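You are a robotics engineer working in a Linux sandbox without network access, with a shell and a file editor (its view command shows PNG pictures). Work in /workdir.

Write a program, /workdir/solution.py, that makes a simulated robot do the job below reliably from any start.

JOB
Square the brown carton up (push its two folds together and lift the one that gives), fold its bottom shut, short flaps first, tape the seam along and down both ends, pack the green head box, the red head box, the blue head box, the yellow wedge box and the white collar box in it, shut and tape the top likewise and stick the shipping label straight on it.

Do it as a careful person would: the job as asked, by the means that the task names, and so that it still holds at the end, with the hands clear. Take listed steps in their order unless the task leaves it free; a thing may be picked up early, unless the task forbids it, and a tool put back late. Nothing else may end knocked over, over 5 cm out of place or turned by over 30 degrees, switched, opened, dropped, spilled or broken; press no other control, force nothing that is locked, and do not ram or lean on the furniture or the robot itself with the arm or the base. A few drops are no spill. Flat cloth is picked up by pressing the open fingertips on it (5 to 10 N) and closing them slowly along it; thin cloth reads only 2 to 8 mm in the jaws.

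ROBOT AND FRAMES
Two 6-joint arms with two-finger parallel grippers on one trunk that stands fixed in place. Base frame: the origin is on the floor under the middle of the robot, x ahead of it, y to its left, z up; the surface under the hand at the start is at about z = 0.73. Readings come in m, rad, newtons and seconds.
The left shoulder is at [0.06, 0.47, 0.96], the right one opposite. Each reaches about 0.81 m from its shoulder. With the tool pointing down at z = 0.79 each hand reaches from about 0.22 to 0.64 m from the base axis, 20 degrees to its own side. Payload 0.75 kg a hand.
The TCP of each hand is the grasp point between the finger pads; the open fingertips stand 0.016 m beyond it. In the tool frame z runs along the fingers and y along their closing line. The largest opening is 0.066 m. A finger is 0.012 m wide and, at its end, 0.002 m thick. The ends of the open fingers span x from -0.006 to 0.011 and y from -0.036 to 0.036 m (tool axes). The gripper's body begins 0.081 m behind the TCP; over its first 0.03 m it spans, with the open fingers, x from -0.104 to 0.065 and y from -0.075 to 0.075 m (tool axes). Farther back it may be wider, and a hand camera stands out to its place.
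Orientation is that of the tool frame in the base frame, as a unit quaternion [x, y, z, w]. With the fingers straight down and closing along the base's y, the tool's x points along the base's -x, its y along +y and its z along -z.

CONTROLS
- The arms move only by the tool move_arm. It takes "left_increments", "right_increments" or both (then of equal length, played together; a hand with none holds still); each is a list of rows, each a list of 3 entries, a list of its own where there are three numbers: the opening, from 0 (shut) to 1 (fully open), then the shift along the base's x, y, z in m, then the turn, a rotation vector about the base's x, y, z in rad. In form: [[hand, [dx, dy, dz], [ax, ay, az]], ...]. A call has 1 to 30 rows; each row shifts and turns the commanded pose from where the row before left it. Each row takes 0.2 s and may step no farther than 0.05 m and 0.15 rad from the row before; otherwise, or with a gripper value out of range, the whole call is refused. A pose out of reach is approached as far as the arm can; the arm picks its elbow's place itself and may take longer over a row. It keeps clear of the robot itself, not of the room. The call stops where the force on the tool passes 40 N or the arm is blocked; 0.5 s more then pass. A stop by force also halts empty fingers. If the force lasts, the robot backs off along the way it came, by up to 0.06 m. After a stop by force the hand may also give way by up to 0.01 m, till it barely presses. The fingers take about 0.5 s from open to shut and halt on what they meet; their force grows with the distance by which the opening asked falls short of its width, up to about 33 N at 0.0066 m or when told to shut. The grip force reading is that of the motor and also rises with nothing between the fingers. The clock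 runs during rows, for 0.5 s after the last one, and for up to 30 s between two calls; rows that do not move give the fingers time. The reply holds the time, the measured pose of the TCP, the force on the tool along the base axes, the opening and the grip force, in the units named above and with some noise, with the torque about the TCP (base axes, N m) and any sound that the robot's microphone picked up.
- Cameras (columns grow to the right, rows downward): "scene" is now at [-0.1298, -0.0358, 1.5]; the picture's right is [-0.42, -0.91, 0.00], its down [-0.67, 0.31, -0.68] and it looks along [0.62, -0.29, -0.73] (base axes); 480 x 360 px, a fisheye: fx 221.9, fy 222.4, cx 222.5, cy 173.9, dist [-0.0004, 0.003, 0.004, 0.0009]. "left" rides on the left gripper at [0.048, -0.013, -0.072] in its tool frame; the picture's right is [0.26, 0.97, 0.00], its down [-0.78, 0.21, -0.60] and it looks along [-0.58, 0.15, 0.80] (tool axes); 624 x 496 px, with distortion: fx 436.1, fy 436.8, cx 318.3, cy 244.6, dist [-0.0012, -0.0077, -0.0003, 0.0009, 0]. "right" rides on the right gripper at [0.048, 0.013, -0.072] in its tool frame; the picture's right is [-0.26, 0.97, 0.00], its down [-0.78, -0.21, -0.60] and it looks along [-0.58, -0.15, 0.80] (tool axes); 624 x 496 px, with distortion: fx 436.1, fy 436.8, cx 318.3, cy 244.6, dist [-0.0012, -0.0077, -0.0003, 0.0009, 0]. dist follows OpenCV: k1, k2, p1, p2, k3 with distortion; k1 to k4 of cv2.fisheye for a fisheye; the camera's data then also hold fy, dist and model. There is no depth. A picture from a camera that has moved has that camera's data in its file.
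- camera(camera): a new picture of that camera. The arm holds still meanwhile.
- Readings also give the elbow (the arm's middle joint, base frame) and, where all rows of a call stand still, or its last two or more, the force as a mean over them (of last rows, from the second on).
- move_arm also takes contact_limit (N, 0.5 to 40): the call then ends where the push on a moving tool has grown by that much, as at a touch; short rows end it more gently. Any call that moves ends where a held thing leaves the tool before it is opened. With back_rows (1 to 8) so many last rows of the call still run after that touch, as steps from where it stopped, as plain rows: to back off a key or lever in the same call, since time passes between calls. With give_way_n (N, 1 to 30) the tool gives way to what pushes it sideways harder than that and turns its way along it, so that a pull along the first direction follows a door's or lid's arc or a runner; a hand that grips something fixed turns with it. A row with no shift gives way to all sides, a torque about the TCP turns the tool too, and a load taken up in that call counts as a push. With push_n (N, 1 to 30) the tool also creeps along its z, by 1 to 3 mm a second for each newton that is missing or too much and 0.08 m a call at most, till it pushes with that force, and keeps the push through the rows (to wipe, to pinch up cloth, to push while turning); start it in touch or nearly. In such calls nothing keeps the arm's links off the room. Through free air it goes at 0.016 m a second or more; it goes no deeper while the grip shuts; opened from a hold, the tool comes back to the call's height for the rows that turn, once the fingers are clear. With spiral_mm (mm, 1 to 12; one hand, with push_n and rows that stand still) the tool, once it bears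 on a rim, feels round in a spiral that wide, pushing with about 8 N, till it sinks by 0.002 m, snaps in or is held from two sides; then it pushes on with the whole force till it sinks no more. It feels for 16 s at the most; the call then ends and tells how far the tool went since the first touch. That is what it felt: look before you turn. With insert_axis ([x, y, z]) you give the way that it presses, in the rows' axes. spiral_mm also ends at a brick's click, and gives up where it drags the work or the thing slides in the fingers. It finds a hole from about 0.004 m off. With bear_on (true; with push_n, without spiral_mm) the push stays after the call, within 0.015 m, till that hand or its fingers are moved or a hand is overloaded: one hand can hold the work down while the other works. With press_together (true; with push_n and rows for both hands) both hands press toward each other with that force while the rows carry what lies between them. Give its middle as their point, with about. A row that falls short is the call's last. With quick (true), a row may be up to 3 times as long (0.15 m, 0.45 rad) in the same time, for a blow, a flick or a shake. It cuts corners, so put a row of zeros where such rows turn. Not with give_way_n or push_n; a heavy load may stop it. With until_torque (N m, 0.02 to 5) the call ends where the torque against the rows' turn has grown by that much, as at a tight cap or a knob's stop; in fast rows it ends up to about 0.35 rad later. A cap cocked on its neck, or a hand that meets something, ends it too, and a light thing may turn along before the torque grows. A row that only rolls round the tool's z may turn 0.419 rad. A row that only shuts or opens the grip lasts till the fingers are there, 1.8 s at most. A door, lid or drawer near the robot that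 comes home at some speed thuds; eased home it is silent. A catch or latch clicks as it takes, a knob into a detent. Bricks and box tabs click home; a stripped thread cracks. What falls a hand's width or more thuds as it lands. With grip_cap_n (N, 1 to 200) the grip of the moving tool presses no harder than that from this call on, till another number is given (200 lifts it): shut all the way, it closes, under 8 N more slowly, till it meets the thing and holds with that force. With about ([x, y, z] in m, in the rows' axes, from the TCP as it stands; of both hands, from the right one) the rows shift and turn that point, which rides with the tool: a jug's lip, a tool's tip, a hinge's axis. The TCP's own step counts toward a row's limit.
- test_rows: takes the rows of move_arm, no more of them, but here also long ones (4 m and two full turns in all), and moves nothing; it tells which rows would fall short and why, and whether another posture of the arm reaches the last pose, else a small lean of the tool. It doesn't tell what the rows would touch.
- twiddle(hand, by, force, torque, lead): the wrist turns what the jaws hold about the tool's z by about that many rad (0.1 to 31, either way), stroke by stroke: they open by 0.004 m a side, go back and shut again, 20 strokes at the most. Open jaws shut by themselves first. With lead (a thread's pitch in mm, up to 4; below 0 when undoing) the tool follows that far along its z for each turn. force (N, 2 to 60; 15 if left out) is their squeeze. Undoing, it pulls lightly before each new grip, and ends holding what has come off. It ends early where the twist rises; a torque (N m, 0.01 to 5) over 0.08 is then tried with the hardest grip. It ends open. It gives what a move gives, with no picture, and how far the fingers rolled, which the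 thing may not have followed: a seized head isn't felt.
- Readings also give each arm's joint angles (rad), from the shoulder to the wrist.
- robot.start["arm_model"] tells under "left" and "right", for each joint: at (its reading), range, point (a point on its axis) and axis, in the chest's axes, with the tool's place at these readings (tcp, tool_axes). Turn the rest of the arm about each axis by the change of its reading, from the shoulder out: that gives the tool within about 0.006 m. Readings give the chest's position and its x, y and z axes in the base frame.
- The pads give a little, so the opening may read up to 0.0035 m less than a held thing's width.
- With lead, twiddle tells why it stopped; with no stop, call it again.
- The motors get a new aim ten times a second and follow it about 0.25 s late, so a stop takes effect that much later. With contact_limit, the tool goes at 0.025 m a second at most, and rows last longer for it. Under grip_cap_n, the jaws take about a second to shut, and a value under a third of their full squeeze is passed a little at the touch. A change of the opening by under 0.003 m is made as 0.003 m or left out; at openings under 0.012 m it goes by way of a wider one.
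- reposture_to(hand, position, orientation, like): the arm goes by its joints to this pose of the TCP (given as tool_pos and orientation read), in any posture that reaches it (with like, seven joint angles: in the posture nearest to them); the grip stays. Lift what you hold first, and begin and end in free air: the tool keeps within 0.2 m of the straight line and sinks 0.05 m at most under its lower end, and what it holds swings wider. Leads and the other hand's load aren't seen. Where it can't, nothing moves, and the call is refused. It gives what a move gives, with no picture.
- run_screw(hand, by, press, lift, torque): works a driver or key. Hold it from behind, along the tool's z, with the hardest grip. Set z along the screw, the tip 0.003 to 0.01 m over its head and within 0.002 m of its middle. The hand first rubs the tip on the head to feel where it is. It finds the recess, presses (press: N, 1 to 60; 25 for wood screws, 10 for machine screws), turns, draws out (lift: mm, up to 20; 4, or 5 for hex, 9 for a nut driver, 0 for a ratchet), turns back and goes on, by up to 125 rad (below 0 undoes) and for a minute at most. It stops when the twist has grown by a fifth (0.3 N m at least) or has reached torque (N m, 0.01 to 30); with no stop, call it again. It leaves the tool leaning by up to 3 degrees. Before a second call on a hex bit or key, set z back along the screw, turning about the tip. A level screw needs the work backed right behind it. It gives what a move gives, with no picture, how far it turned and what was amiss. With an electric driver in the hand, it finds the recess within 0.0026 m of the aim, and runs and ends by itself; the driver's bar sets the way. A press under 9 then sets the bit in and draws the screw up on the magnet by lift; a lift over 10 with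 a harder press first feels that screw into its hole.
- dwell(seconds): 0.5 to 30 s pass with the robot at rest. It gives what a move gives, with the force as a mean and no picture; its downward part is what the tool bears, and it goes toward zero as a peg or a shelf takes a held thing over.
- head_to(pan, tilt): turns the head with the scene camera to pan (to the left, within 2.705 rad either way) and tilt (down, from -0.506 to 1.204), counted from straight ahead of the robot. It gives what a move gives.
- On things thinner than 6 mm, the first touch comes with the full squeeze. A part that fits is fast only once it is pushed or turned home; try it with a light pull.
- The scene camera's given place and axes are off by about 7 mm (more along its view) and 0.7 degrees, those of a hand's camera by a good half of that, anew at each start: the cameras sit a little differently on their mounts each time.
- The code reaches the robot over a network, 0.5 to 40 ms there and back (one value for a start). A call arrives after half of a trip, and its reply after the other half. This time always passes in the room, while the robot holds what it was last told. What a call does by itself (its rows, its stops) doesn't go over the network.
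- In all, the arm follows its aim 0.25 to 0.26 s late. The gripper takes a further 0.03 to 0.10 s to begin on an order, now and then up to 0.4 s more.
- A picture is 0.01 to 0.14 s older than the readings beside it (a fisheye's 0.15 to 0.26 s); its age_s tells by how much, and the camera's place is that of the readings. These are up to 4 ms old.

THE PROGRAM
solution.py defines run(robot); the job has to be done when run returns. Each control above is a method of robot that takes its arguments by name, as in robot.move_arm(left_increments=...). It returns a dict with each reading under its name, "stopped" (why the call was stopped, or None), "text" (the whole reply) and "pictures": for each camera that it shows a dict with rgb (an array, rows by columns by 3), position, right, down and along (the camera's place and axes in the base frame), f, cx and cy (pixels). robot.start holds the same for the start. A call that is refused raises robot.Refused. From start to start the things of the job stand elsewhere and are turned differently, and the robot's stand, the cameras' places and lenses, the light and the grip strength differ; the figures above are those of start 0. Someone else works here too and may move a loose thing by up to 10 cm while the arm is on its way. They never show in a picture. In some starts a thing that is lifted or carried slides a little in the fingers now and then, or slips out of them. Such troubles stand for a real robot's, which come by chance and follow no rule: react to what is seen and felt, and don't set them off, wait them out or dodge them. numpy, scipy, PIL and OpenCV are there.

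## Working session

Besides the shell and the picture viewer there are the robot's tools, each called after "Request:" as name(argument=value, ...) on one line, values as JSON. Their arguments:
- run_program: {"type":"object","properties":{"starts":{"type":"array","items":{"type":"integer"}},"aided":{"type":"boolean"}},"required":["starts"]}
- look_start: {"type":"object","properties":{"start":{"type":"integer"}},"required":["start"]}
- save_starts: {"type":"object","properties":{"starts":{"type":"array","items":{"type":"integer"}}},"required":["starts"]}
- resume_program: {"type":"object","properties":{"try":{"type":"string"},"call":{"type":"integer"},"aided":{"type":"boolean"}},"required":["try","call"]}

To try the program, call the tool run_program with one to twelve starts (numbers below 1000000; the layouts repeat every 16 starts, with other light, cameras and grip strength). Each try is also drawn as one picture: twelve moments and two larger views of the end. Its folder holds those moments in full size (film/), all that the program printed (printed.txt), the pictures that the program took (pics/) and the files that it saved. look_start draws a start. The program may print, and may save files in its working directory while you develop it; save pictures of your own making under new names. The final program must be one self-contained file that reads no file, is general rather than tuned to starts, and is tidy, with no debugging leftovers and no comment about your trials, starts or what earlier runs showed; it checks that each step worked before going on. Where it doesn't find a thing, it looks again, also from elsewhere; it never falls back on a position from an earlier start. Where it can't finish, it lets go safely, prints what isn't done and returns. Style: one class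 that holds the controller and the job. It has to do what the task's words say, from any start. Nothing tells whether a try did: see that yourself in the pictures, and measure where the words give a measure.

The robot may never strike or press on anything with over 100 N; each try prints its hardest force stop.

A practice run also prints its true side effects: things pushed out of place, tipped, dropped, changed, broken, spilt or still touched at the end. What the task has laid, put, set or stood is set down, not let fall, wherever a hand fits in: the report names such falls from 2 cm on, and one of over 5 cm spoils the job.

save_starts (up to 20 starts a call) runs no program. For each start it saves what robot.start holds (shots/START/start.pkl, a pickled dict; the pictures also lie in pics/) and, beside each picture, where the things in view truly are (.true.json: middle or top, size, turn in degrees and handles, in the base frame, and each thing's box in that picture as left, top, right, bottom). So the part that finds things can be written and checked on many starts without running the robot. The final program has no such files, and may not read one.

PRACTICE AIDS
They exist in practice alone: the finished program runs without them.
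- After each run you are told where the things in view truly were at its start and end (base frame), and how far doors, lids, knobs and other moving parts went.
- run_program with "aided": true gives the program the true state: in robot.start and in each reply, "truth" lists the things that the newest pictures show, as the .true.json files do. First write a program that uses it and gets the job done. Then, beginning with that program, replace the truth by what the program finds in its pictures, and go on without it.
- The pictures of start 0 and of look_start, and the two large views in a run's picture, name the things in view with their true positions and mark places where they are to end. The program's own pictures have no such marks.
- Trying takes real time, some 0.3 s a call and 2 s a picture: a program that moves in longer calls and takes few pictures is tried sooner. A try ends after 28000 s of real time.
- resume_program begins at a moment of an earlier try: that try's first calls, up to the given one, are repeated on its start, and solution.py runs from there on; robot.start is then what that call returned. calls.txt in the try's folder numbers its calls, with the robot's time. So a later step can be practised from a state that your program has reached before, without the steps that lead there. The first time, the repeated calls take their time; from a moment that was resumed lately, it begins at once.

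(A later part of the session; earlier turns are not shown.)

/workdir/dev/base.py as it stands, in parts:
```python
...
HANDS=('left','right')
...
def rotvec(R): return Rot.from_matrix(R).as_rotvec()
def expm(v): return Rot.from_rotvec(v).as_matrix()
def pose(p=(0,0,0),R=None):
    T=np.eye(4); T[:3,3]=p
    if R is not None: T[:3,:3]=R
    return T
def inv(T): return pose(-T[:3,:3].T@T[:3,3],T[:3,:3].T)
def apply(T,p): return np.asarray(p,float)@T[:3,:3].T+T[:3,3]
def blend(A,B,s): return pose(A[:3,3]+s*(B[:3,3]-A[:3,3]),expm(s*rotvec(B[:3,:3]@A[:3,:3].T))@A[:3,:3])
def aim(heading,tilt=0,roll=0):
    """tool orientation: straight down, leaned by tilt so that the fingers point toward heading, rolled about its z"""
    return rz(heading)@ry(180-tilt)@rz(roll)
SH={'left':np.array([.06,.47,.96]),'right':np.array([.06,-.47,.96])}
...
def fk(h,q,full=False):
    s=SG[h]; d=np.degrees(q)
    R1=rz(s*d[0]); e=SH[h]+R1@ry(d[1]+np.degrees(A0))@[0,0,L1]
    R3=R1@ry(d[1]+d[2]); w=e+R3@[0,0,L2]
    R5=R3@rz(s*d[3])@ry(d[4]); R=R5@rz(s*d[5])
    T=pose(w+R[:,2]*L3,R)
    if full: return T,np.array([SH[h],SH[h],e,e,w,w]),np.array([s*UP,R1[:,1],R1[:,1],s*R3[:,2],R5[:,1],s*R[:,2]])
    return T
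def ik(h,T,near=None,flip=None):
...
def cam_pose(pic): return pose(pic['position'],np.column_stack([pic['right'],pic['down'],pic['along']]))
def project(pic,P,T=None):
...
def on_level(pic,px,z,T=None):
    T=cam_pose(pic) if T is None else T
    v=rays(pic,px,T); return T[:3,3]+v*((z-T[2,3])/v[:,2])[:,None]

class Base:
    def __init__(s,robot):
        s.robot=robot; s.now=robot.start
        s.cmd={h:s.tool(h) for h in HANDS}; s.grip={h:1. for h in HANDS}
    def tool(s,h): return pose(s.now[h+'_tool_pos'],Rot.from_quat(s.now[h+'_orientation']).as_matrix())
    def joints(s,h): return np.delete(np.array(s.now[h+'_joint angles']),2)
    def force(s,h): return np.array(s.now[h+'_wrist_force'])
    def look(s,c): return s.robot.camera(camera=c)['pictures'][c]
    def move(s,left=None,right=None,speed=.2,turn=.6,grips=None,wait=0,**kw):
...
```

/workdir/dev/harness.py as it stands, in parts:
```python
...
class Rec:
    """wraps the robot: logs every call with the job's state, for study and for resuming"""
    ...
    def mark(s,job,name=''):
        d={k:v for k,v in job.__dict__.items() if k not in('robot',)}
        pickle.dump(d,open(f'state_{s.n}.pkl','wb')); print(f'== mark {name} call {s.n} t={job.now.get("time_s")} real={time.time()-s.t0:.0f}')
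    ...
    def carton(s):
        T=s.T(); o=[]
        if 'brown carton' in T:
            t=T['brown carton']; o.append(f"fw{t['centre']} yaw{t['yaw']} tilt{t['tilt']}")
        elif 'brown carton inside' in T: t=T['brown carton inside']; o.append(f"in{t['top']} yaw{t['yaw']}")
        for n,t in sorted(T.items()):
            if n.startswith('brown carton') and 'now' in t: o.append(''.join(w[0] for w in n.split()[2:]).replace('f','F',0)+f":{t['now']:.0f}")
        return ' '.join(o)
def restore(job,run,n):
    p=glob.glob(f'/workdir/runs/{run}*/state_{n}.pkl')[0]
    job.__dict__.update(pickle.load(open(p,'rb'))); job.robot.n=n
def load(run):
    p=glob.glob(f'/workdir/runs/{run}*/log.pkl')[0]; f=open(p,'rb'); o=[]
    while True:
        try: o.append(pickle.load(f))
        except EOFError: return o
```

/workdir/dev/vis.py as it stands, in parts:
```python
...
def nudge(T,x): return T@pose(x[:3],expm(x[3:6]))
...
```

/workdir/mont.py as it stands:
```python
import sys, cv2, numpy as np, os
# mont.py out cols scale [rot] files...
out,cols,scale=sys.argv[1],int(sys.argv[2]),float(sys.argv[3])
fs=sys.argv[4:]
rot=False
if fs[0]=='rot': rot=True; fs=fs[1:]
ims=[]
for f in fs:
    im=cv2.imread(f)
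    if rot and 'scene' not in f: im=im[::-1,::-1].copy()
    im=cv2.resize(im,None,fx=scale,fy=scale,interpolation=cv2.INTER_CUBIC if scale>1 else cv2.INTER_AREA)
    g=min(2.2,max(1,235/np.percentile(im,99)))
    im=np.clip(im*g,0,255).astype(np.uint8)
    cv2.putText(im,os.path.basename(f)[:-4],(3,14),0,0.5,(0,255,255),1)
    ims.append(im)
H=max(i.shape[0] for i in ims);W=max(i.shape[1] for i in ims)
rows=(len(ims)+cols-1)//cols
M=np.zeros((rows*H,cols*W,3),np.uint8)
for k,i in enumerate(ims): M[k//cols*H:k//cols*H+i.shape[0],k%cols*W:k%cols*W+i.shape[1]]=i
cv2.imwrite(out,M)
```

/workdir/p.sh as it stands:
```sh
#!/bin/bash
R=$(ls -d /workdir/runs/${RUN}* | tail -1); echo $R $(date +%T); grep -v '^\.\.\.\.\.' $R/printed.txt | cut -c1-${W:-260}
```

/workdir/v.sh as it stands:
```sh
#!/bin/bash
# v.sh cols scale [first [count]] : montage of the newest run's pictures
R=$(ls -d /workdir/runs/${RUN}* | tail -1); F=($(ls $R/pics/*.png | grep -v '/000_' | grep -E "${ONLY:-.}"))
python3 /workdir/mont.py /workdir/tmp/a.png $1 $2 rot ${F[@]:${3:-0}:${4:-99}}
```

```bash
cd /workdir/dev; cat > ../tmp/t2.py <<'E'
import sys,time; sys.path.insert(0,'/workdir/dev')
from vis import *; from harness import *
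from scipy.optimize import least_squares
out=pickle.load(open('/workdir/tmp/cal.pkl','rb'))
def grav(h,q):
    T,pts,ax=fk(h,q,True); e,w=pts[2],pts[4]
    ms=[(0.8,(SH[h]+e)/2+(e-SH[h])*.2,1),(0.7,(e+w)/2,2),(1.0,w+T[:3,2]*.085-T[:3,0]*.008,5)]
    return np.array([sum(np.cross(p-pts[j],[0,0,-9.81*m])@ax[j] for m,p,l in ms if l>=j) for j in range(6)])
for key,o in out.items():
    h=key[1]; o=[d for d in o if d['r']<.3 and d['n']>80]
    G=[grav(h,d['q']) for d in o]
    for mode in (0,1,2):
        def res(x,raw=False):
            r=[]
            for d,g in zip(o,G):
                dq=x[:6]+(x[12:18]*g*.01 if mode>=1 else 0)+(x[18:24]*np.tanh(g/.03) if mode>=2 else 0)
                T=nudge(fk(h,d['q']+dq)@inv(fk(h,d['q']))@d['T0'],x[6:12]); E=inv(d['T'])@T; e=np.r_[E[:3,3],rotvec(E[:3,:3])]
                r.append(e if raw else np.linalg.cholesky(np.linalg.inv(d['C']*.1+np.diag([1e-4]*3+[2e-4]*3)**2)).T@e)
            return np.array(r) if raw else np.r_[np.concatenate(r),x/np.array([.05]*6+[.004]*3+[.007]*3+[3]*6+[.02]*6)]
        s=least_squares(res,np.zeros(24),loss='soft_l1',x_scale=.01); x=s.x; e=res(x,True)
        print(key,mode,f'cost {s.cost:.0f}','off',np.degrees(x[:6]).round(1),'cam',(x[6:9]*1000).round(1),np.degrees(x[9:12]).round(2),'\n    flex',x[12:18].round(2),'lash',np.degrees(x[18:]).round(2),'rms',(e.std(0)*[1e3,1e3,1e3,57,57,57]).round(2))
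E
python3 ../tmp/t2.py
```

```text
('006_start0', 'left') 0 cost 210 off [-0.  -0.1  0.1 -0.2 -0.1 -0.2] cam [ 2.4 -0.7 -7.3] [-0.74 -0.11 -0.17] 
    flex [0. 0. 0. 0. 0. 0.] lash [0. 0. 0. 0. 0. 0.] rms [1.14 1.85 0.93 0.23 0.13 0.19]
('006_start0', 'left') 1 cost 190 off [-0.  -0.1  0.2 -0.1 -0.2 -0.2] cam [ 2.3 -1.  -6.3] [-0.66 -0.07 -0.17] 
    flex [ 0.   -0.02  0.01  0.44  0.45  4.66] lash [0. 0. 0. 0. 0. 0.] rms [1.09 1.72 0.92 0.22 0.09 0.18]
('006_start0', 'left') 2 cost 186 off [-0.  -0.1  0.2 -0.1 -0.2 -0.2] cam [ 2.3 -1.  -6.1] [-0.66 -0.09 -0.19] 
    flex [-0.   -0.02 -0.02  0.34  0.37 -1.77] lash [-0.   -0.02  0.03  0.03  0.04  0.21] rms [1.1  1.72 0.95 0.22 0.09 0.17]
('006_start0', 'right') 0 cost 261 off [ 0.4 -0.2  0.4 -1.6 -0.3 -3.8] cam [0.9 3.3 4.3] [-0.49  0.07 -0.17] 
    flex [0. 0. 0. 0. 0. 0.] lash [0. 0. 0. 0. 0. 0.] rms [1.8  1.48 0.83 0.19 0.2  0.12]
('006_start0', 'right') 1 cost 226 off [ 0.5 -0.4  0.3 -1.7 -0.2 -3.8] cam [0.5 2.7 5. ] [-0.49  0.1  -0.1 ] 
    flex [-0.    0.01  0.06  0.46  0.19 -2.25] lash [0. 0. 0. 0. 0. 0.] rms [1.66 1.44 0.75 0.17 0.18 0.13]
('006_start0', 'right') 2 cost 220 off [ 0.5 -0.4  0.2 -1.7 -0.2 -3.8] cam [0.5 2.9 4.9] [-0.46  0.13 -0.14] 
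    flex [ 0.    0.01  0.1   0.83  0.14 -8.23] lash [ 0.   -0.06  0.03 -0.08  0.01  0.18] rms [1.63 1.44 0.74 0.17 0.18 0.13]
('006_start12', 'left') 0 cost 285 off [ 0.3  0.1 -0.3 -1.2  0.2  1.8] cam [-2.7  0.9 -0.6] [-0.43 -0.15 -0.15] 
    flex [0. 0. 0. 0. 0. 0.] lash [0. 0. 0. 0. 0. 0.] rms [0.98 2.09 1.24 0.29 0.19 0.27]
('006_start12', 'left') 1 cost 265 off [ 0.3 -0.2 -0.1 -1.2  0.2  1.7] cam [-2.5  0.4  0.9] [-0.37 -0.17 -0.21] 
    flex [0.   0.   0.   0.68 0.49 3.35] lash [0. 0. 0. 0. 0. 0.] rms [0.82 1.76 1.23 0.25 0.13 0.24]
('006_start12', 'left') 2 cost 249 off [ 0.3 -0.1 -0.2 -1.1  0.2  1.7] cam [-2.7  0.3  0.8] [-0.36 -0.15 -0.21] 
    flex [  0.    -0.     0.04   0.07   0.69 -15.15] lash [ 0.   -0.02 -0.03  0.18  0.    0.58] rms [0.79 1.71 1.26 0.25 0.1  0.22]
('006_start12', 'right') 0 cost 623 off [-0.3  0.1 -0.   1.3 -0.8  0.1] cam [ 3.8  0.3 -6.4] [-0.42 -0.77 -0.08] 
    flex [0. 0. 0. 0. 0. 0.] lash [0. 0. 0. 0. 0. 0.] rms [2.57 2.81 1.07 0.42 0.3  0.18]
('006_start12', 'right') 1 cost 444 off [-0.1 -1.1  0.3  1.1 -0.9  0.3] cam [ 2.1 -1.5 -5. ] [-0.41 -0.34 -0.11] 
    flex [0.   0.14 0.07 1.31 0.66 8.48] lash [0. 0. 0. 0. 0. 0.] rms [1.78 1.95 0.88 0.29 0.21 0.19]
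('006_start12', 'right') 2 cost 438 off [-0.1 -0.9  0.2  1.1 -0.9  0.2] cam [ 2.3 -1.1 -5. ] [-0.35 -0.37 -0.1 ] 
    flex [-0.    0.13  0.09  1.52  0.71 -0.59] lash [-0.   -0.14  0.03 -0.05 -0.01  0.31] rms [1.77 1.99 0.89 0.28 0.21 0.18]
```

```bash
cd /workdir/dev; python3 - <<'E'
s=open('base.py').read()
i=s.index('class Base')
s=s[:i]+'''FLEX=np.array([0,.0002,.0005,.006,.005,0])
def sag(h,q):
    T,pts,ax=fk(h,q,True); e,w=pts[2],pts[4]
    ms=[(0.8,SH[h]+(e-SH[h])*.7,1),(0.7,(e+w)/2,2),(1.0,w+T[:3,2]*.085-T[:3,0]*.008,5)]
    return FLEX*np.array([sum(np.cross(p-pts[j],[0,0,-9.81*m])@ax[j] for m,p,l in ms if l>=j) for j in range(6)])
class Base:
    def __init__(s,robot):
        s.robot=robot; s.now=robot.start
        s.off={h:np.zeros(6) for h in HANDS}; s.mount={h:np.zeros(6) for h in HANDS+('scene',)}
        s.sent={h:s.read(h) for h in HANDS}; s.goal={h:s.tool(h) for h in HANDS}; s.grip={h:1. for h in HANDS}; s.trim={h:np.zeros(6) for h in HANDS}
    def read(s,h): return pose(s.now[h+'_tool_pos'],Rot.from_quat(s.now[h+'_orientation']).as_matrix())
    def joints(s,h): return np.delete(np.array(s.now[h+'_joint angles']),2)
    def error(s,h,q): return fk(h,q+s.off[h]+sag(h,q))@inv(fk(h,q))
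    def tool(s,h): return s.error(h,s.joints(h))@s.read(h)
    def force(s,h): return np.array(s.now[h+'_wrist_force'])
    def width(s,h): return s.now[h+'_width']
    def look(s,c):
        p=s.robot.camera(camera=c)['pictures'][c]; T=cam_pose(p)
        if c!='scene': T=s.error(c,s.joints(c))@T
        p['T']=T@pose(s.mount[c][:3],expm(s.mount[c][3:])); return p
    def move(s,left=None,right=None,speed=.2,turn=.6,grips=None,wait=0,keep=False,**kw):
        """paths: a pose or a list of poses per hand (same count)"""
        paths={h:([p] if isinstance(p,np.ndarray) else list(p)) for h,p in (('left',left),('right',right)) if p is not None}
        if not keep:
            for h in paths: s.trim[h]=np.zeros(6)
        s.grip.update(grips or {})
        for h in grips or {}:
            if h not in paths: paths[h]=[s.goal[h]]*max([len(p) for p in paths.values()]+[1])
        paths={h:[s.goal[h]]+p for h,p in paths.items()}
        n=len(next(iter(paths.values())))
        cost=[max(max(np.linalg.norm(p[i+1][:3,3]-p[i][:3,3])/(speed*.2),np.linalg.norm(rotvec(p[i+1][:3,:3]@p[i][:3,:3].T))/(turn*.2),1e-6) for p in paths.values()) for i in range(n-1)]
        cum=np.r_[0,np.cumsum(cost)]; m=int(np.ceil(cum[-1]))
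        us=np.interp(np.linspace(0,cum[-1],m+1)[1:],cum,np.arange(n))
        steps={h:[blend(p[min(int(u),n-2)],p[min(int(u),n-2)+1],u-min(int(u),n-2)) for u in us]+[p[-1]]*wait for h,p in paths.items()}
        for k in range(0,m+wait,30):
            rows={}
            for h,st in steps.items():
                prev=s.sent[h]; r=[]; q=s.joints(h)
                for G in st[k:k+30]:
                    q2=ik(h,G,q); q=q if q2 is None else q2
                    T=inv(s.error(h,q))@G; T=pose(T[:3,3]+s.trim[h][:3],expm(s.trim[h][3:])@T[:3,:3])
                    d=T[:3,3]-prev[:3,3]; a=rotvec(T[:3,:3]@prev[:3,:3].T)
                    d*=min(1,.0499/(np.linalg.norm(d)+1e-9)); a*=min(1,.149/(np.linalg.norm(a)+1e-9))
                    r.append([s.grip[h],d.tolist(),a.tolist()]); prev=pose(prev[:3,3]+d,expm(a)@prev[:3,:3])
                rows[h+'_increments']=r; s.sent[h]=prev; s.goal[h]=G
            s.now=s.robot.move_arm(**rows,**kw)
            if s.now['stopped']:
                for h in steps: s.sent[h]=s.read(h); s.goal[h]=s.tool(h); s.trim[h]=np.zeros(6)
                return s.now['stopped']
    def miss(s,h):
        T=s.tool(h); G=s.goal[h]; return np.r_[G[:3,3]-T[:3,3],rotvec(G[:3,:3]@T[:3,:3].T)]
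    def settle(s,*hands,tol=.002,n=3):
        for k in range(n):
            hs=[h for h in hands if np.linalg.norm(s.miss(h)[:3])>tol]
            if not hs: return
            for h in hs: s.trim[h]=s.trim[h]+s.miss(h)*.8
            s.move(**{h:s.goal[h] for h in hs},keep=True)
'''
open('base.py','w').write(s)
E
cat >> harness.py <<'E'
def cal0(J):
    J.off['right']=np.radians([.5,-.4,.3,-1.7,-.2,-3.8]); J.off['left']=np.radians([0,-.1,.2,-.1,-.2,-.2])
    J.mount['right']=np.r_[.0005,.0027,.005,np.radians([-.49,.1,-.1])]; J.mount['left']=np.r_[.0023,-.001,-.0063,np.radians([-.66,-.07,-.17])]
    for h in J.goal: J.goal[h]=J.tool(h)
def reporter(R,J,hands=('left','right')):
    def rep(tag=''):
        f=lambda v,k=1000:' '.join(f'{x*k:.0f}' for x in v)
        print(R.n,tag,*[f"{h[0].upper()}({f(J.tool(h)[:3,3])}) e({f(-J.miss(h)[:3])}) F({f(J.force(h),1)}) w{J.width(h)*1000:.0f}" for h in hands],'|',R.carton())
    return rep
E
sed -i "s/o.append(f\"fw{t\['centre'\]} yaw{t\['yaw'\]} tilt{t\['tilt'\]}\")/o.append('fw('+' '.join(f'{x*1000:.0f}' for x in t['centre'])+f\") y{t['yaw']:.0f} t{t['tilt']}\")/; s/if n.startswith('brown carton') and 'now' in t: o.append(''.join(w\[0\] for w in n.split()\[2:\]).replace('f','F',0)+f\":{t\['now'\]:.0f}\")/if n.startswith('brown carton') and 'now' in t and abs(t['now'])>0 and 'back wall' not in n: o.append(''.join(w[0] for w in n.split()[2:4])+f\":{t['now']:.0f}\")/" harness.py
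cat > x.py <<'E'
from base import *
from harness import *
def run(robot):
    R=Rec(robot); J=Base(R); cal0(J); rep=reporter(R,J)
    pics=[]
    J.move(left=pose([.35,.03,.93],aim(-90,60)),right=pose([.35,-.12,.93],aim(0)))
    for roll in (0,90):
        J.move(right=pose([.35,-.12,.93],aim(0,0,-roll)))
        for g in (1,0):
            J.move(grips={'right':g},wait=3); pics.append((J.look('left'),J.tool('right'),J.width('right')))
    own=[]
    for g in (0,.25,.5,.75,1):
        J.move(grips={'right':g,'left':g},wait=3); own.append((J.look('right'),J.tool('right'),J.width('right')))
    pickle.dump((pics,own),open('/workdir/tmp/fing.pkl','wb'))
    RL=aim(-90,20,0); RR=aim(90,35,0)
    J.move(left=pose([.355,.02,.86],RL),right=pose([.355,-.44,.86],RR))
    J.move(left=pose([.355,-.005,.76],RL),right=pose([.355,-.43,.76],RR),speed=.1); rep(); J.settle('left','right'); rep()
    for h,Rr,y in (('left',RL,-.005),('right',RR,-.43)):
        print(J.move(**{h:pose([.355,y,.735],Rr)},speed=.02,contact_limit=4,keep=True)); rep()
    J.look('left'); J.look('right'); R.mark(J)
    zl,zr=J.tool('left')[2,3]+.001,J.tool('right')[2,3]+.001
    J.move(left=pose([.355,-.02,zl],RL),right=pose([.355,-.415,zr],RR),speed=.02); rep()
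    for k in range(1,6):
        J.move(right=pose([.355,-.415+.004*k,zr],RR),speed=.02,wait=2); rep()
    J.look('left'); J.look('right'); R.mark(J)
    for k in range(1,6):
        J.move(right=pose([.355,-.395+.002*k,zr+.005*k],RR),speed=.02,wait=2); rep()
    J.look('left'); J.look('right'); J.look('scene'); rep()
    R.mark(J)
E
```

```text
(no output)
```

Request:
run_program(starts=[0], aided=true)

```text
start 0: the program ran to its end; ended at 46 s after 44 calls; force stops 0; side effects: order carton right is still touched; order carton back is still touched; order carton left is still touched; picture: runs/007_start0/film.png
truly, at the start (base frame, m): brown carton middle [0.355, -0.14, 0.732], turned -90.0 degrees; green head box middle [0.464, 0.138, 0.745], turned -101.0 degrees; brown carton inside top [0.313, -0.14, 0.808], turned -90.0 degrees; red head box middle [0.269, 0.167, 0.746], turned -108.0 degrees; blue head box middle [0.437, 0.229, 0.747], turned -171.0 degrees; yellow wedge box middle [0.625, 0.069, 0.745], turned 177.0 degrees; white collar box middle [0.55, 0.196, 0.744], turned 10.0 degrees; shipping label middle [0.585, -0.045, 0.805], turned -90.0 degrees; brown carton left wall middle [0.355, -0.105, 0.738], turned to 2.0 degrees (shut 90.0, open 0.0); brown carton left bottom flap middle [0.273, -0.105, 0.738], turned to 0.0 degrees (shut 90.0, open 0.0); brown carton front bottom flap middle [0.269, -0.14, 0.732], turned to 0.0 degrees (shut 90.0, open 0.0); brown carton left top flap middle [0.437, -0.105, 0.738], turned to 0.0 degrees (shut 90.0, open 0.0); brown carton back bottom flap middle [0.269, -0.29, 0.741], turned to 0.0 degrees (shut 90.0, open 0.0); brown carton back wall middle [0.355, -0.29, 0.741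], turned to 178.0 degrees (shut 90.0, open 0.0); brown carton front top flap middle [0.441, -0.14, 0.732], turned to 0.0 degrees (shut 90.0, open 0.0); brown carton back top flap middle [0.441, -0.29, 0.741], turned to 0.0 degrees (shut 90.0, open 0.0)
truly, at the end (base frame, m): brown carton middle [0.356, -0.13, 0.737], turned -90.0 degrees; green head box middle [0.464, 0.138, 0.745], turned -101.0 degrees; brown carton inside top [0.314, -0.127, 0.813], turned -90.0 degrees; red head box middle [0.269, 0.167, 0.746], turned -108.0 degrees; blue head box middle [0.437, 0.229, 0.747], turned -171.0 degrees; yellow wedge box middle [0.625, 0.069, 0.745], turned 177.0 degrees; white collar box middle [0.55, 0.196, 0.744], turned 10.0 degrees; shipping label middle [0.585, -0.045, 0.805], turned -90.0 degrees; brown carton left wall middle [0.356, -0.095, 0.742], turned to 2.0 degrees (shut 90.0, open 0.0); brown carton right wall middle [0.356, -0.315, 0.748], turned to 2.0 degrees (shut 90.0, open 0.0); brown carton left top flap middle [0.438, -0.095, 0.742], turned to 0.0 degrees (shut 90.0, open 0.0); brown carton right top flap middle [0.438, -0.315, 0.748], turned to -0.0 degrees (shut 90.0, open 0.0); brown carton left bottom flap middle [0.273, -0.095, 0.742], turned to 0.0 degrees (shut 90.0, open 0.0); brown carton back wall middle [0.356, -0.28, 0.753], turned to 178.0 degrees (shut 90.0, open 0.0); brown carton front top flap middle [0.442, -0.13, 0.737], turned to 0.0 degrees (shut 90.0, open 0.0); brown carton back top flap middle [0.442, -0.28, 0.753], turned to 0.0 degrees (shut 90.0, open 0.0)
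truly, parts that move: brown carton left wall turns from 90 (shut) to 0 (open) degrees: 2 at the start, 2 to 2 on the way, 2 at the end; brown carton left bottom flap turns from 90 (shut) to 0 (open) degrees: 0 at the start, 0 to 0 on the way, 0 at the end; brown carton front bottom flap turns from 90 (shut) to 0 (open) degrees: 0 at the start, 0 to 0 on the way, 0 at the end; brown carton left top flap turns from 90 (shut) to 0 (open) degrees: 0 at the start, 0 to 0 on the way, 0 at the end; brown carton back bottom flap turns from 90 (shut) to 0 (open) degrees: 0 at the start, 0 to 0 on the way, 0 at the end; brown carton back wall turns from 90 (shut) to 0 (open) degrees: 178 at the start, 178 to 178 on the way, 178 at the end; brown carton front top flap turns from 90 (shut) to 0 (open) degrees: 0 at the start, 0 to 0 on the way, 0 at the end; brown carton back top flap turns from 90 (shut) to 0 (open) degrees: 0 at the start, 0 to 0 on the way, 0 at the end
 | fw(355 -140 732) y-90 t0 lw:2 rw:2
32  L(357 -18 750) e(2 2 3) F(-3 5 1) w66 R(359 -406 749) e(4 -3 -0) F(0 -1 -1) w66 | fw(355 -133 732) y-90 t0 lw:2 rw:2
33  L(357 -18 750) e(2 2 3) F(-2 5 2) w66 R(360 -406 749) e(5 -7 -0) F(1 -3 2) w66 | fw(355 -133 732) y-90 t0 lw:2 rw:2
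34  L(357 -17 750) e(2 3 3) F(-2 6 4) w66 R(362 -405 749) e(7 -10 -0) F(2 -7 4) w66 | fw(355 -132 732) y-90 t0 lw:2 rw:2
== mark  call 36 t=39.7 real=67
37  L(357 -17 750) e(2 3 3) F(-2 6 5) w66 R(361 -404 750) e(6 -11 -5) F(2 -7 -2) w66 | fw(355 -132 732) y-90 t0 lw:2 rw:2
38  L(357 -17 750) e(2 3 3) F(-3 7 6) w66 R(360 -404 755) e(5 -13 -5) F(3 -8 -3) w66 | fw(355 -132 733) y-90 t1 lw:2 rw:2
39  L(358 -16 750) e(3 4 3) F(-2 8 7) w66 R(361 -403 759) e(6 -14 -6) F(2 -9 -4) w66 | fw(355 -131 734) y-90 t1 lw:2 rw:2
40  L(358 -16 750) e(3 4 3) F(-2 9 7) w66 R(362 -403 764) e(7 -16 -6) F(2 -10 -3) w66 | fw(355 -131 735) y-90 t2 lw:2 rw:2
41  L(358 -15 750) e(3 5 3) F(-2 8 7) w66 R(362 -402 769) e(7 -17 -6) F(2 -10 -3) w66 | fw(356 -130 737) y-90 t3 lw:2 rw:2
44  L(358 -15 750) e(3 5 3) F(-2 8 7) w66 R(362 -402 769) e(7 -17 -6) F(2 -10 -3) w66 | fw(356 -130 737) y-90 t3 lw:2 rw:2
== mark  call 44 t=46.4 real=83
....................................................................................................................................................................................................................................................................................................................................................................................................................................................................................................................................................................................................................................................................................................................................................................................................................................................................................................................................................................................................................................................................................................................................................................................................................................................................................................................................................
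```

```bash
cd /workdir; ./p.sh; ./v.sh 4 0.75
```

```text
/workdir/runs/007_start0 09:35:52
23  L(355 3 761) e(-0 8 1) F(-3 4 2) w66 R(352 -433 766) e(-3 -3 6) F(-1 -0 2) w66 | in[0.313, -0.14, 0.808] yaw-90.0 lw:2
24  L(354 -4 759) e(-1 1 -1) F(-3 5 1) w66 R(356 -430 761) e(1 -0 1) F(-0 0 1) w66 | in[0.313, -0.14, 0.808] yaw-90.0 lw:2
   [25] stopped: stopped in row 6 (left hand): the force on the tool changed by as much as was asked; the commanded pose now lies on the row's line, as far along as the tool got
stopped in row 6 (left hand): the force on the tool changed by as much as was asked; the commanded pose now lies on the row's line, as far along as the tool got
25  L(356 -5 746) e(-0 -0 -0) F(1 -2 2) w66 R(355 -430 761) e(-0 0 1) F(-2 1 1) w66 | in[0.313, -0.14, 0.808] yaw-90.0 lw:2
   [26] stopped: stopped in row 6 (right hand): the force on the tool changed by as much as was asked; the commanded pose now lies on the row's line, as far along as the tool got
stopped in row 6 (right hand): the force on the tool changed by as much as was asked; the commanded pose now lies on the row's line, as far along as the tool got
26  L(356 -5 746) e(-0 -0 0) F(-2 1 1) w66 R(355 -430 749) e(-0 -0 -0) F(-1 -1 2) w66 | in[0.313, -0.14, 0.808] yaw-90.0 lw:2
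== mark  call 28 t=31.7 real=51
29  L(357 -17 750) e(2 3 3) F(-3 4 1) w66 R(358 -417 749) e(3 -2 -1) F(1 -1 -1) w66 | fw(355 -140 732) y-90 t0 lw:2 rw:2
30  L(357 -18 750) e(2 2 3) F(-3 4 2) w66 R(359 -416 749) e(4 -5 -1) F(1 -5 2) w66 | fw(355 -140 732) y-90 t0 lw:2 rw:2
31  L(357 -18 750) e(2 2 3) F(-2 4 1) w66 R(359 -416 749) e(4 -9 -1) F(-1 -7 8) w66 | fw(355 -140 732) y-90 t0 lw:2 rw:2
32  L(357 -18 750) e(2 2 3) F(-3 5 1) w66 R(359 -406 749) e(4 -3 -0) F(0 -1 -1) w66 | fw(355 -133 732) y-90 t0 lw:2 rw:2
33  L(357 -18 750) e(2 2 3) F(-2 5 2) w66 R(360 -406 749) e(5 -7 -0) F(1 -3 2) w66 | fw(355 -133 732) y-90 t0 lw:2 rw:2
34  L(357 -17 750) e(2 3 3) F(-2 6 4) w66 R(362 -405 749) e(7 -10 -0) F(2 -7 4) w66 | fw(355 -132 732) y-90 t0 lw:2 rw:2
== mark  call 36 t=39.7 real=67
37  L(357 -17 750) e(2 3 3) F(-2 6 5) w66 R(361 -404 750) e(6 -11 -5) F(2 -7 -2) w66 | fw(355 -132 732) y-90 t0 lw:2 rw:2
38  L(357 -17 750) e(2 3 3) F(-3 7 6) w66 R(360 -404 755) e(5 -13 -5) F(3 -8 -3) w66 | fw(355 -132 733) y-90 t1 lw:2 rw:2
39  L(358 -16 750) e(3 4 3) F(-2 8 7) w66 R(361 -403 759) e(6 -14 -6) F(2 -9 -4) w66 | fw(355 -131 734) y-90 t1 lw:2 rw:2
40  L(358 -16 750) e(3 4 3) F(-2 9 7) w66 R(362 -403 764) e(7 -16 -6) F(2 -10 -3) w66 | fw(355 -131 735) y-90 t2 lw:2 rw:2
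41  L(358 -15 750) e(3 5 3) F(-2 8 7) w66 R(362 -402 769) e(7 -17 -6) F(2 -10 -3) w66 | fw(356 -130 737) y-90 t3 lw:2 rw:2
44  L(358 -15 750) e(3 5 3) F(-2 8 7) w66 R(362 -402 769) e(7 -17 -6) F(2 -10 -3) w66 | fw(356 -130 737) y-90 t3 lw:2 rw:2
== mark  call 44 t=46.4 real=83
```

View /workdir/tmp/a.png

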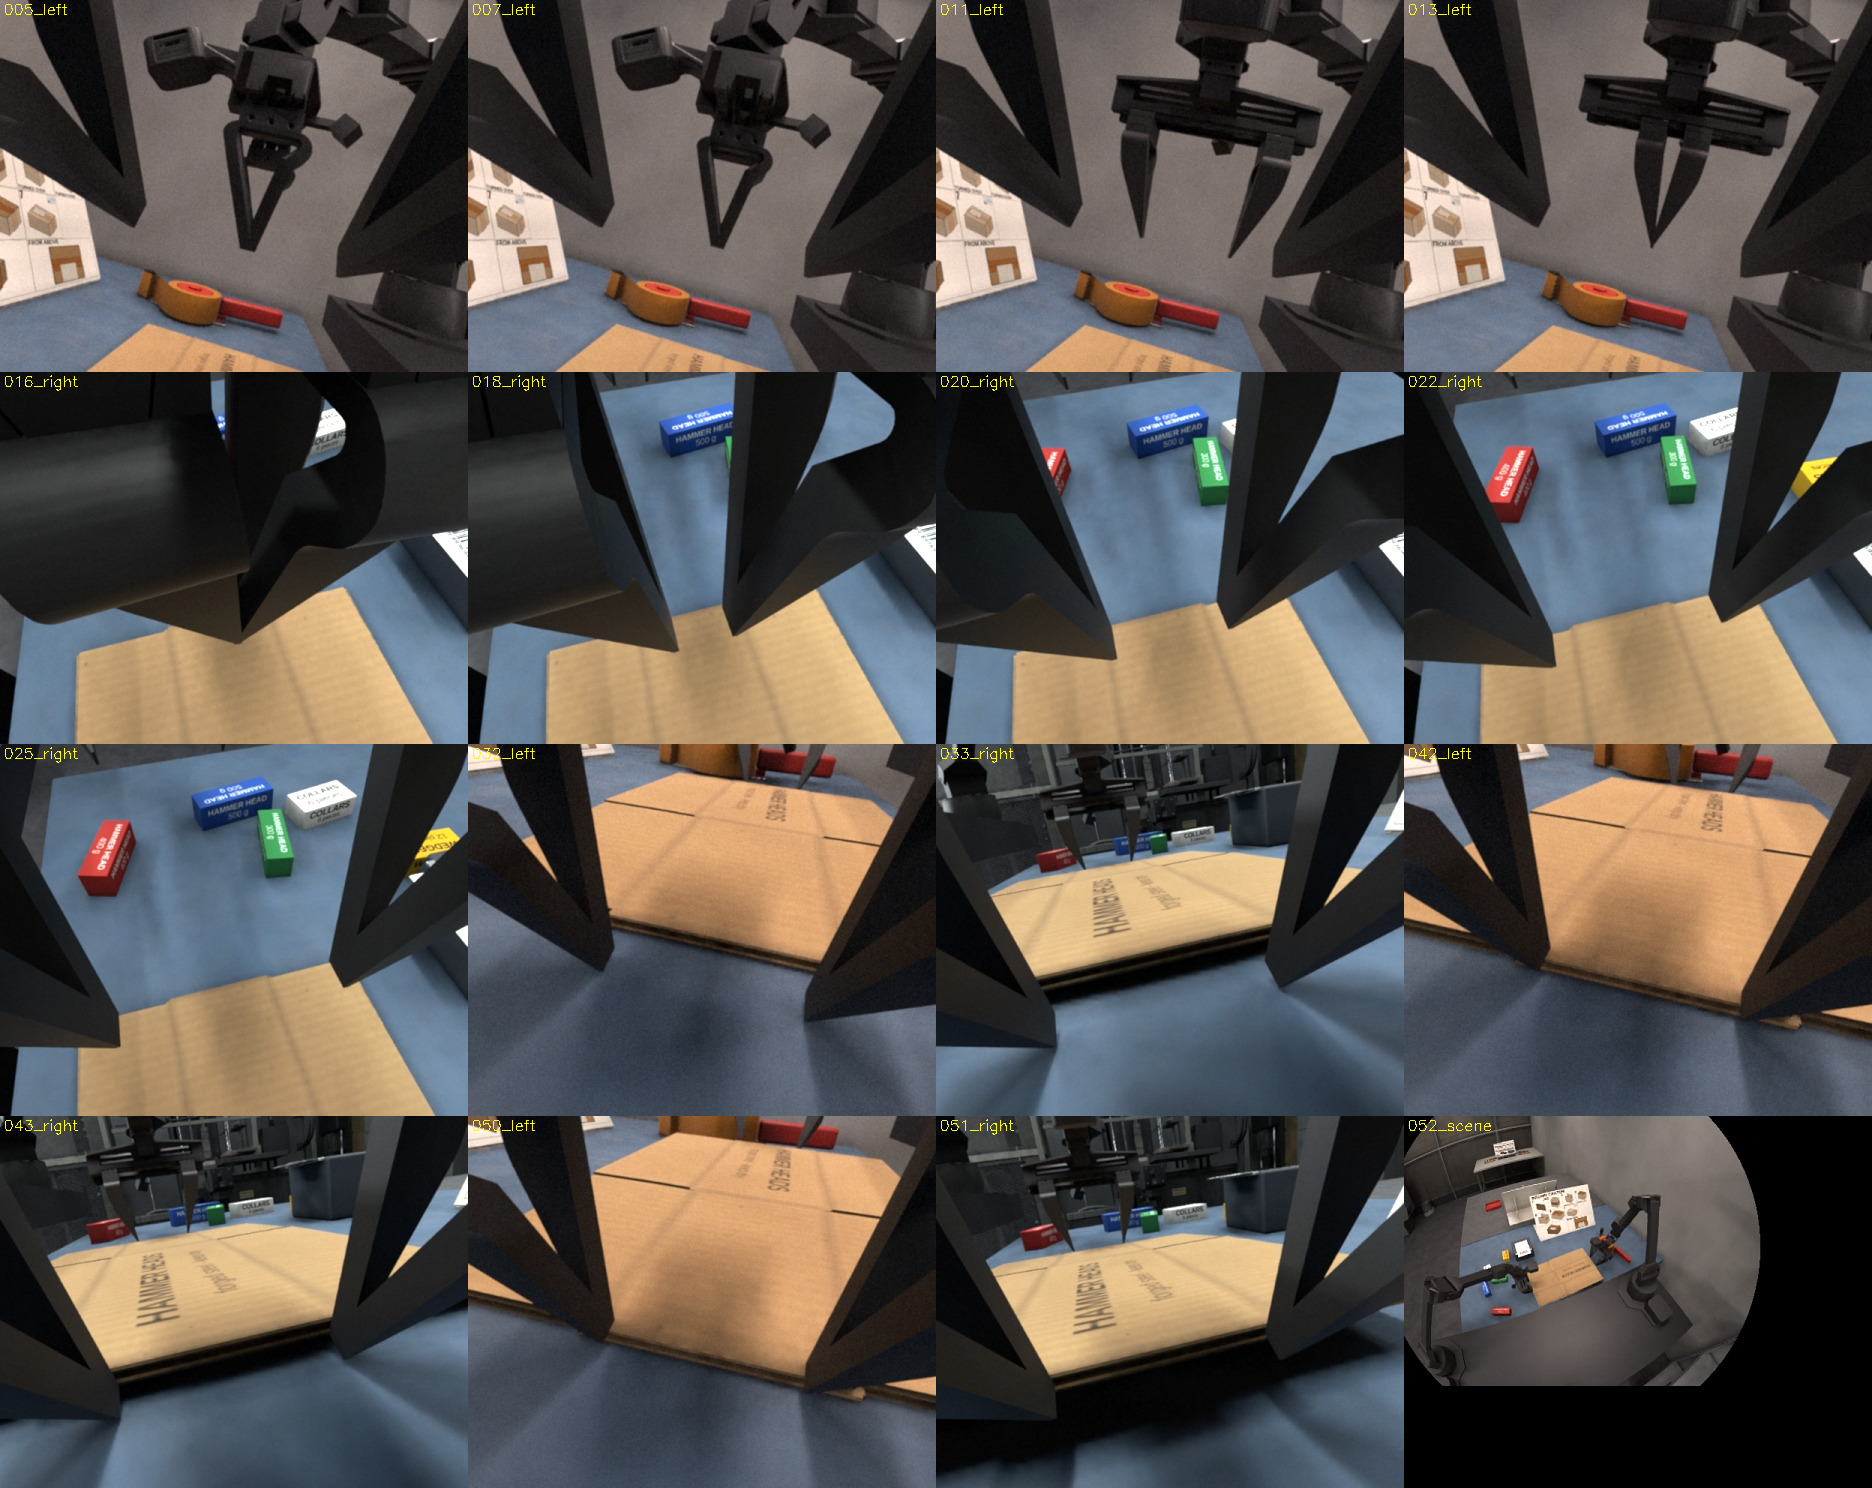

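```bash
cd /workdir/dev; cat > x.py <<'E'
from base import *
from harness import *
def run(robot):
    R=Rec(robot); J=Base(R); restore(J,'007',44); rep=reporter(R,J)
    RL=aim(-90,20,0); RR=aim(90,35,0)
    p=J.goal['right'][:3,3].copy(); pl=J.goal['left'][:3,3].copy()
    for k in range(1,9):
        J.move(right=pose(p+[0,.005*k,0.001*k],RR),left=pose(pl+[0,-.002*k,0.0005*k],RL),speed=.02,wait=2); rep()
        if R.T()['brown carton left wall']['now']>6: break
    J.look('left'); J.look('right'); R.mark(J)
    J.move(right=J.tool('right'),left=J.tool('left'),wait=2); rep()
    t=R.T()['brown carton']; H=np.array(t['centre'])+[0,-.11,0]; a0=R.T()['brown carton left wall']['now']
    off=J.tool('right')[:3,3]-H-.15*np.array([0,-np.cos(np.radians(a0)),np.sin(np.radians(a0))]); print(off)
    for a in range(int(a0)+5,75,8):
        r=.15-.0002*a
        J.move(right=pose(H+r*np.array([0,-np.cos(np.radians(a)),np.sin(np.radians(a))])+off,RR),speed=.05,wait=1); rep()
    J.look('left'); J.look('right'); J.look('scene'); rep()
    R.mark(J)
E
```

```text
(no output)
```

Request:
resume_program(try="runs/007_start0", call=44, aided=true)

```text
start 0: the program crashed; ended at 59 s after 11 calls; force stops 0; side effects: none; picture: runs/008_start0/film.png
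truly, at the start (base frame, m): brown carton middle [0.355, -0.14, 0.732], turned -90.0 degrees; green head box middle [0.464, 0.138, 0.745], turned -101.0 degrees; brown carton inside top [0.313, -0.14, 0.808], turned -90.0 degrees; red head box middle [0.269, 0.167, 0.746], turned -108.0 degrees; blue head box middle [0.437, 0.229, 0.747], turned -171.0 degrees; yellow wedge box middle [0.625, 0.069, 0.745], turned 177.0 degrees; white collar box middle [0.55, 0.196, 0.744], turned 10.0 degrees; shipping label middle [0.585, -0.045, 0.805], turned -90.0 degrees; brown carton left wall middle [0.355, -0.105, 0.738], turned to 2.0 degrees (shut 90.0, open 0.0); brown carton left bottom flap middle [0.273, -0.105, 0.738], turned to 0.0 degrees (shut 90.0, open 0.0); brown carton front bottom flap middle [0.269, -0.14, 0.732], turned to 0.0 degrees (shut 90.0, open 0.0); brown carton left top flap middle [0.437, -0.105, 0.738], turned to 0.0 degrees (shut 90.0, open 0.0); brown carton back bottom flap middle [0.269, -0.29, 0.741], turned to 0.0 degrees (shut 90.0, open 0.0); brown carton back wall middle [0.355, -0.29, 0.741], turned to 178.0 degrees (shut 90.0, open 0.0); brown carton front top flap middle [0.441, -0.14, 0.732], turned to 0.0 degrees (shut 90.0, open 0.0); brown carton back top flap middle [0.441, -0.29, 0.741], turned to 0.0 degrees (shut 90.0, open 0.0)
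truly, at the end (base frame, m): green head box middle [0.464, 0.138, 0.745], turned -101.0 degrees; brown carton inside top [0.327, -0.085, 0.809], turned -90.0 degrees; red head box middle [0.269, 0.167, 0.746], turned -108.0 degrees; blue head box middle [0.437, 0.229, 0.747], turned -171.0 degrees; yellow wedge box middle [0.625, 0.069, 0.745], turned 177.0 degrees; white collar box middle [0.55, 0.196, 0.744], turned 10.0 degrees; shipping label middle [0.585, -0.045, 0.805], turned -90.0 degrees; brown carton left wall middle [0.369, -0.05, 0.738], turned to 2.0 degrees (shut 90.0, open 0.0); brown carton left bottom flap middle [0.287, -0.05, 0.738], turned to 0.0 degrees (shut 90.0, open 0.0); brown carton left top flap middle [0.452, -0.051, 0.738], turned to 0.0 degrees (shut 90.0, open 0.0); brown carton right wall middle [0.369, -0.271, 0.734], turned to 2.0 degrees (shut 90.0, open 0.0); brown carton front bottom flap middle [0.283, -0.085, 0.732], turned to 0.1 degrees (shut 90.0, open 0.0); brown carton right bottom flap middle [0.286, -0.27, 0.734], turned to -0.1 degrees (shut 90.0, open 0.0); brown carton back wall middle [0.369, -0.235, 0.741], turned to 178.0 degrees (shut 90.0, open 0.0); brown carton right top flap middle [0.451, -0.271, 0.734], turned to -0.0 degrees (shut 90.0, open 0.0); brown carton back bottom flap middle [0.282, -0.235, 0.741], turned to 0.1 degrees (shut 90.0, open 0.0)
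truly, parts that move: brown carton left wall turns from 90 (shut) to 0 (open) degrees: 2 at the start, 2 to 2.1 on the way, 2 at the end; brown carton left bottom flap turns from 90 (shut) to 0 (open) degrees: 0 at the start, 0 to 0 on the way, 0 at the end; brown carton front bottom flap turns from 90 (shut) to 0 (open) degrees: 0 at the start, 0 to 0.1 on the way, 0.1 at the end; brown carton left top flap turns from 90 (shut) to 0 (open) degrees: 0 at the start, 0 to 0 on the way, 0 at the end; brown carton back bottom flap turns from 90 (shut) to 0 (open) degrees: 0 at the start, 0 to 0.1 on the way, 0.1 at the end; brown carton back wall turns from 90 (shut) to 0 (open) degrees: 178 at the start, 177.9 to 178 on the way, 178 at the end; brown carton front top flap turns from 90 (shut) to 0 (open) degrees: 0 at the start, 0 to 0 on the way, 0 at the end; brown carton back top flap turns from 90 (shut) to 0 (open) degrees: 0 at the start, 0 to 0 on the way, 0 at the end
 e(14 19 2) F(-6 22 12) w66 R(366 -391 774) e(11 -31 -6) F(2 -22 -0) w66 | fw(364 -120 738) y-91 t3 fb:0 lw:2
50  L(370 -10 751) e(15 22 1) F(-8 24 14) w66 R(366 -390 774) e(11 -35 -6) F(2 -24 -1) w66 | fw(365 -120 738) y-91 t3 fb:0 lw:2
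51  L(369 -25 758) e(14 9 7) F(-2 6 3) w66 R(360 -361 778) e(5 -11 -4) F(2 -4 -3) w66 | fw(370 -90 740) y-90 t4 fb:0 lw:2
52  L(367 -30 759) e(12 6 7) F(-2 8 6) w66 R(358 -356 778) e(3 -11 -5) F(2 -6 -2) w66 | fw(369 -85 740) y-90 t4 fb:0 lw:2
== mark  call 54 t=57.6 real=22
55  L(367 -31 759) e(-0 -1 0) F(2 -3 -1) w66 R(359 -357 777) e(0 -1 -1) F(-2 0 1) w66 | in[0.327, -0.085, 0.809] yaw-90.0 bb:0 fb:0 lw:2 rb:-0 rw:2
....................................................................................................................................................................................................................................................................................................................................................................................................................................................................................................................................................................................................................................................................................................................................................................................................................................................................................................................................................................................................................................................................................................................................................................................................................................................................................................................................................
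Traceback (most recent call last):
  File "solution.py", line 5, in run
    try: x.run(robot)
         ~~~~~^^^^^^^
  File "/workdir/dev/x.py", line 12, in run
    t=R.T()['brown carton']; H=np.array(t['centre'])+[0,-.11,0]; a0=R.T()['brown carton left wall']['now']
      ~~~~~^^^^^^^^^^^^^^^^
KeyError: 'brown carton'
```

```bash
cd /workdir; ./p.sh; ./v.sh 5 0.6
```

```text
/workdir/runs/008_start0 09:38:23
45  L(359 -14 750) e(4 8 2) F(-3 12 8) w66 R(362 -400 771) e(7 -20 -5) F(3 -14 -3) w66 | fw(356 -129 737) y-90 t3 lw:2
46  L(363 -13 751) e(8 11 2) F(-6 17 8) w66 R(362 -397 771) e(7 -22 -5) F(3 -15 -2) w66 | fw(359 -125 738) y-91 t3 lw:2
47  L(364 -12 750) e(9 14 2) F(-6 19 10) w66 R(364 -395 773) e(9 -25 -5) F(2 -17 -2) w66 | fw(359 -124 738) y-91 t3 lw:2
48  L(365 -11 750) e(10 17 1) F(-7 22 13) w66 R(364 -395 774) e(9 -30 -5) F(2 -21 -1) w66 | fw(360 -124 738) y-91 t3 lw:2
49  L(369 -11 751) e(14 19 2) F(-6 22 12) w66 R(366 -391 774) e(11 -31 -6) F(2 -22 -0) w66 | fw(364 -120 738) y-91 t3 fb:0 lw:2
50  L(370 -10 751) e(15 22 1) F(-8 24 14) w66 R(366 -390 774) e(11 -35 -6) F(2 -24 -1) w66 | fw(365 -120 738) y-91 t3 fb:0 lw:2
51  L(369 -25 758) e(14 9 7) F(-2 6 3) w66 R(360 -361 778) e(5 -11 -4) F(2 -4 -3) w66 | fw(370 -90 740) y-90 t4 fb:0 lw:2
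52  L(367 -30 759) e(12 6 7) F(-2 8 6) w66 R(358 -356 778) e(3 -11 -5) F(2 -6 -2) w66 | fw(369 -85 740) y-90 t4 fb:0 lw:2
== mark  call 54 t=57.6 real=22
55  L(367 -31 759) e(-0 -1 0) F(2 -3 -1) w66 R(359 -357 777) e(0 -1 -1) F(-2 0 1) w66 | in[0.327, -0.085, 0.809] yaw-90.0 bb:0 fb:0 lw:2 rb:-0 rw:2
Traceback (most recent call last):
  File "solution.py", line 5, in run
    try: x.run(robot)
         ~~~~~^^^^^^^
  File "/workdir/dev/x.py", line 12, in run
    t=R.T()['brown carton']; H=np.array(t['centre'])+[0,-.11,0]; a0=R.T()['brown carton left wall']['now']
      ~~~~~^^^^^^^^^^^^^^^^
KeyError: 'brown carton'
```

View /workdir/tmp/a.png

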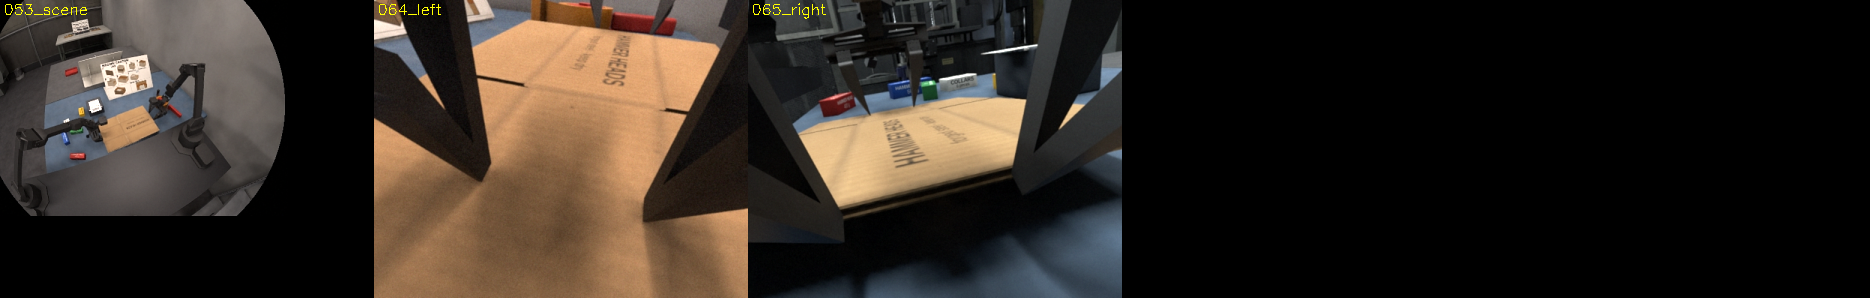

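```bash
cd /workdir/dev; cat > ../tmp/t.py <<'E'
import sys,time; sys.path.insert(0,'/workdir/dev')
from vis import *; from harness import *
pics,own=pickle.load(open('/workdir/tmp/fing.pkl','rb'))
ims=[]
for (p,T,w),ax in ((pics[1],0),(pics[2],1),(pics[3],1)):
    s=3; X,Z=np.meshgrid(np.arange(-110,80,1/s),np.arange(-135,30,1/s)); P=np.zeros((X.size,3)); P[:,ax]=X.ravel()/1000; P[:,2]=Z.ravel()/1000
    u=project(p,apply(T,P),p['T']).astype(np.float32); im=cv2.remap(p['rgb'][:,:,::-1],u[:,0].reshape(X.shape),u[:,1].reshape(X.shape),cv2.INTER_CUBIC)
    im=np.clip((im/255.)**.6*330,0,255).astype(np.uint8)
    for x in range(-100,80,20): cv2.line(im,((x+110)*s,0),((x+110)*s,999),(0,200,0),1); cv2.putText(im,str(x),((x+110)*s,490),0,.4,(0,0,255))
    for z in range(-120,30,20): cv2.line(im,(0,(z+135)*s),(999,(z+135)*s),(0,200,0),1); cv2.putText(im,str(z),(0,(z+135)*s),0,.4,(0,0,255))
    ims.append(im); print(w)
cv2.imwrite('/workdir/tmp/a.png',np.hstack(ims))
p,T,w=own[-1]
print(on_level(p,[(165,171),(184,207),(464,92),(467,138)],.016,inv(T)@p['T'])*1000,[o[2] for o in own])
E
python3 ../tmp/t.py
```

```text
0.0
0.066
0.0
[[  8.3058 -32.0048  16.    ]
 [ -1.2562 -32.0003  16.    ]
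 [  9.0651  32.1315  16.    ]
 [ -0.73    32.1669  16.    ]] [0.0, 0.0161, 0.0329, 0.049, 0.066]
```

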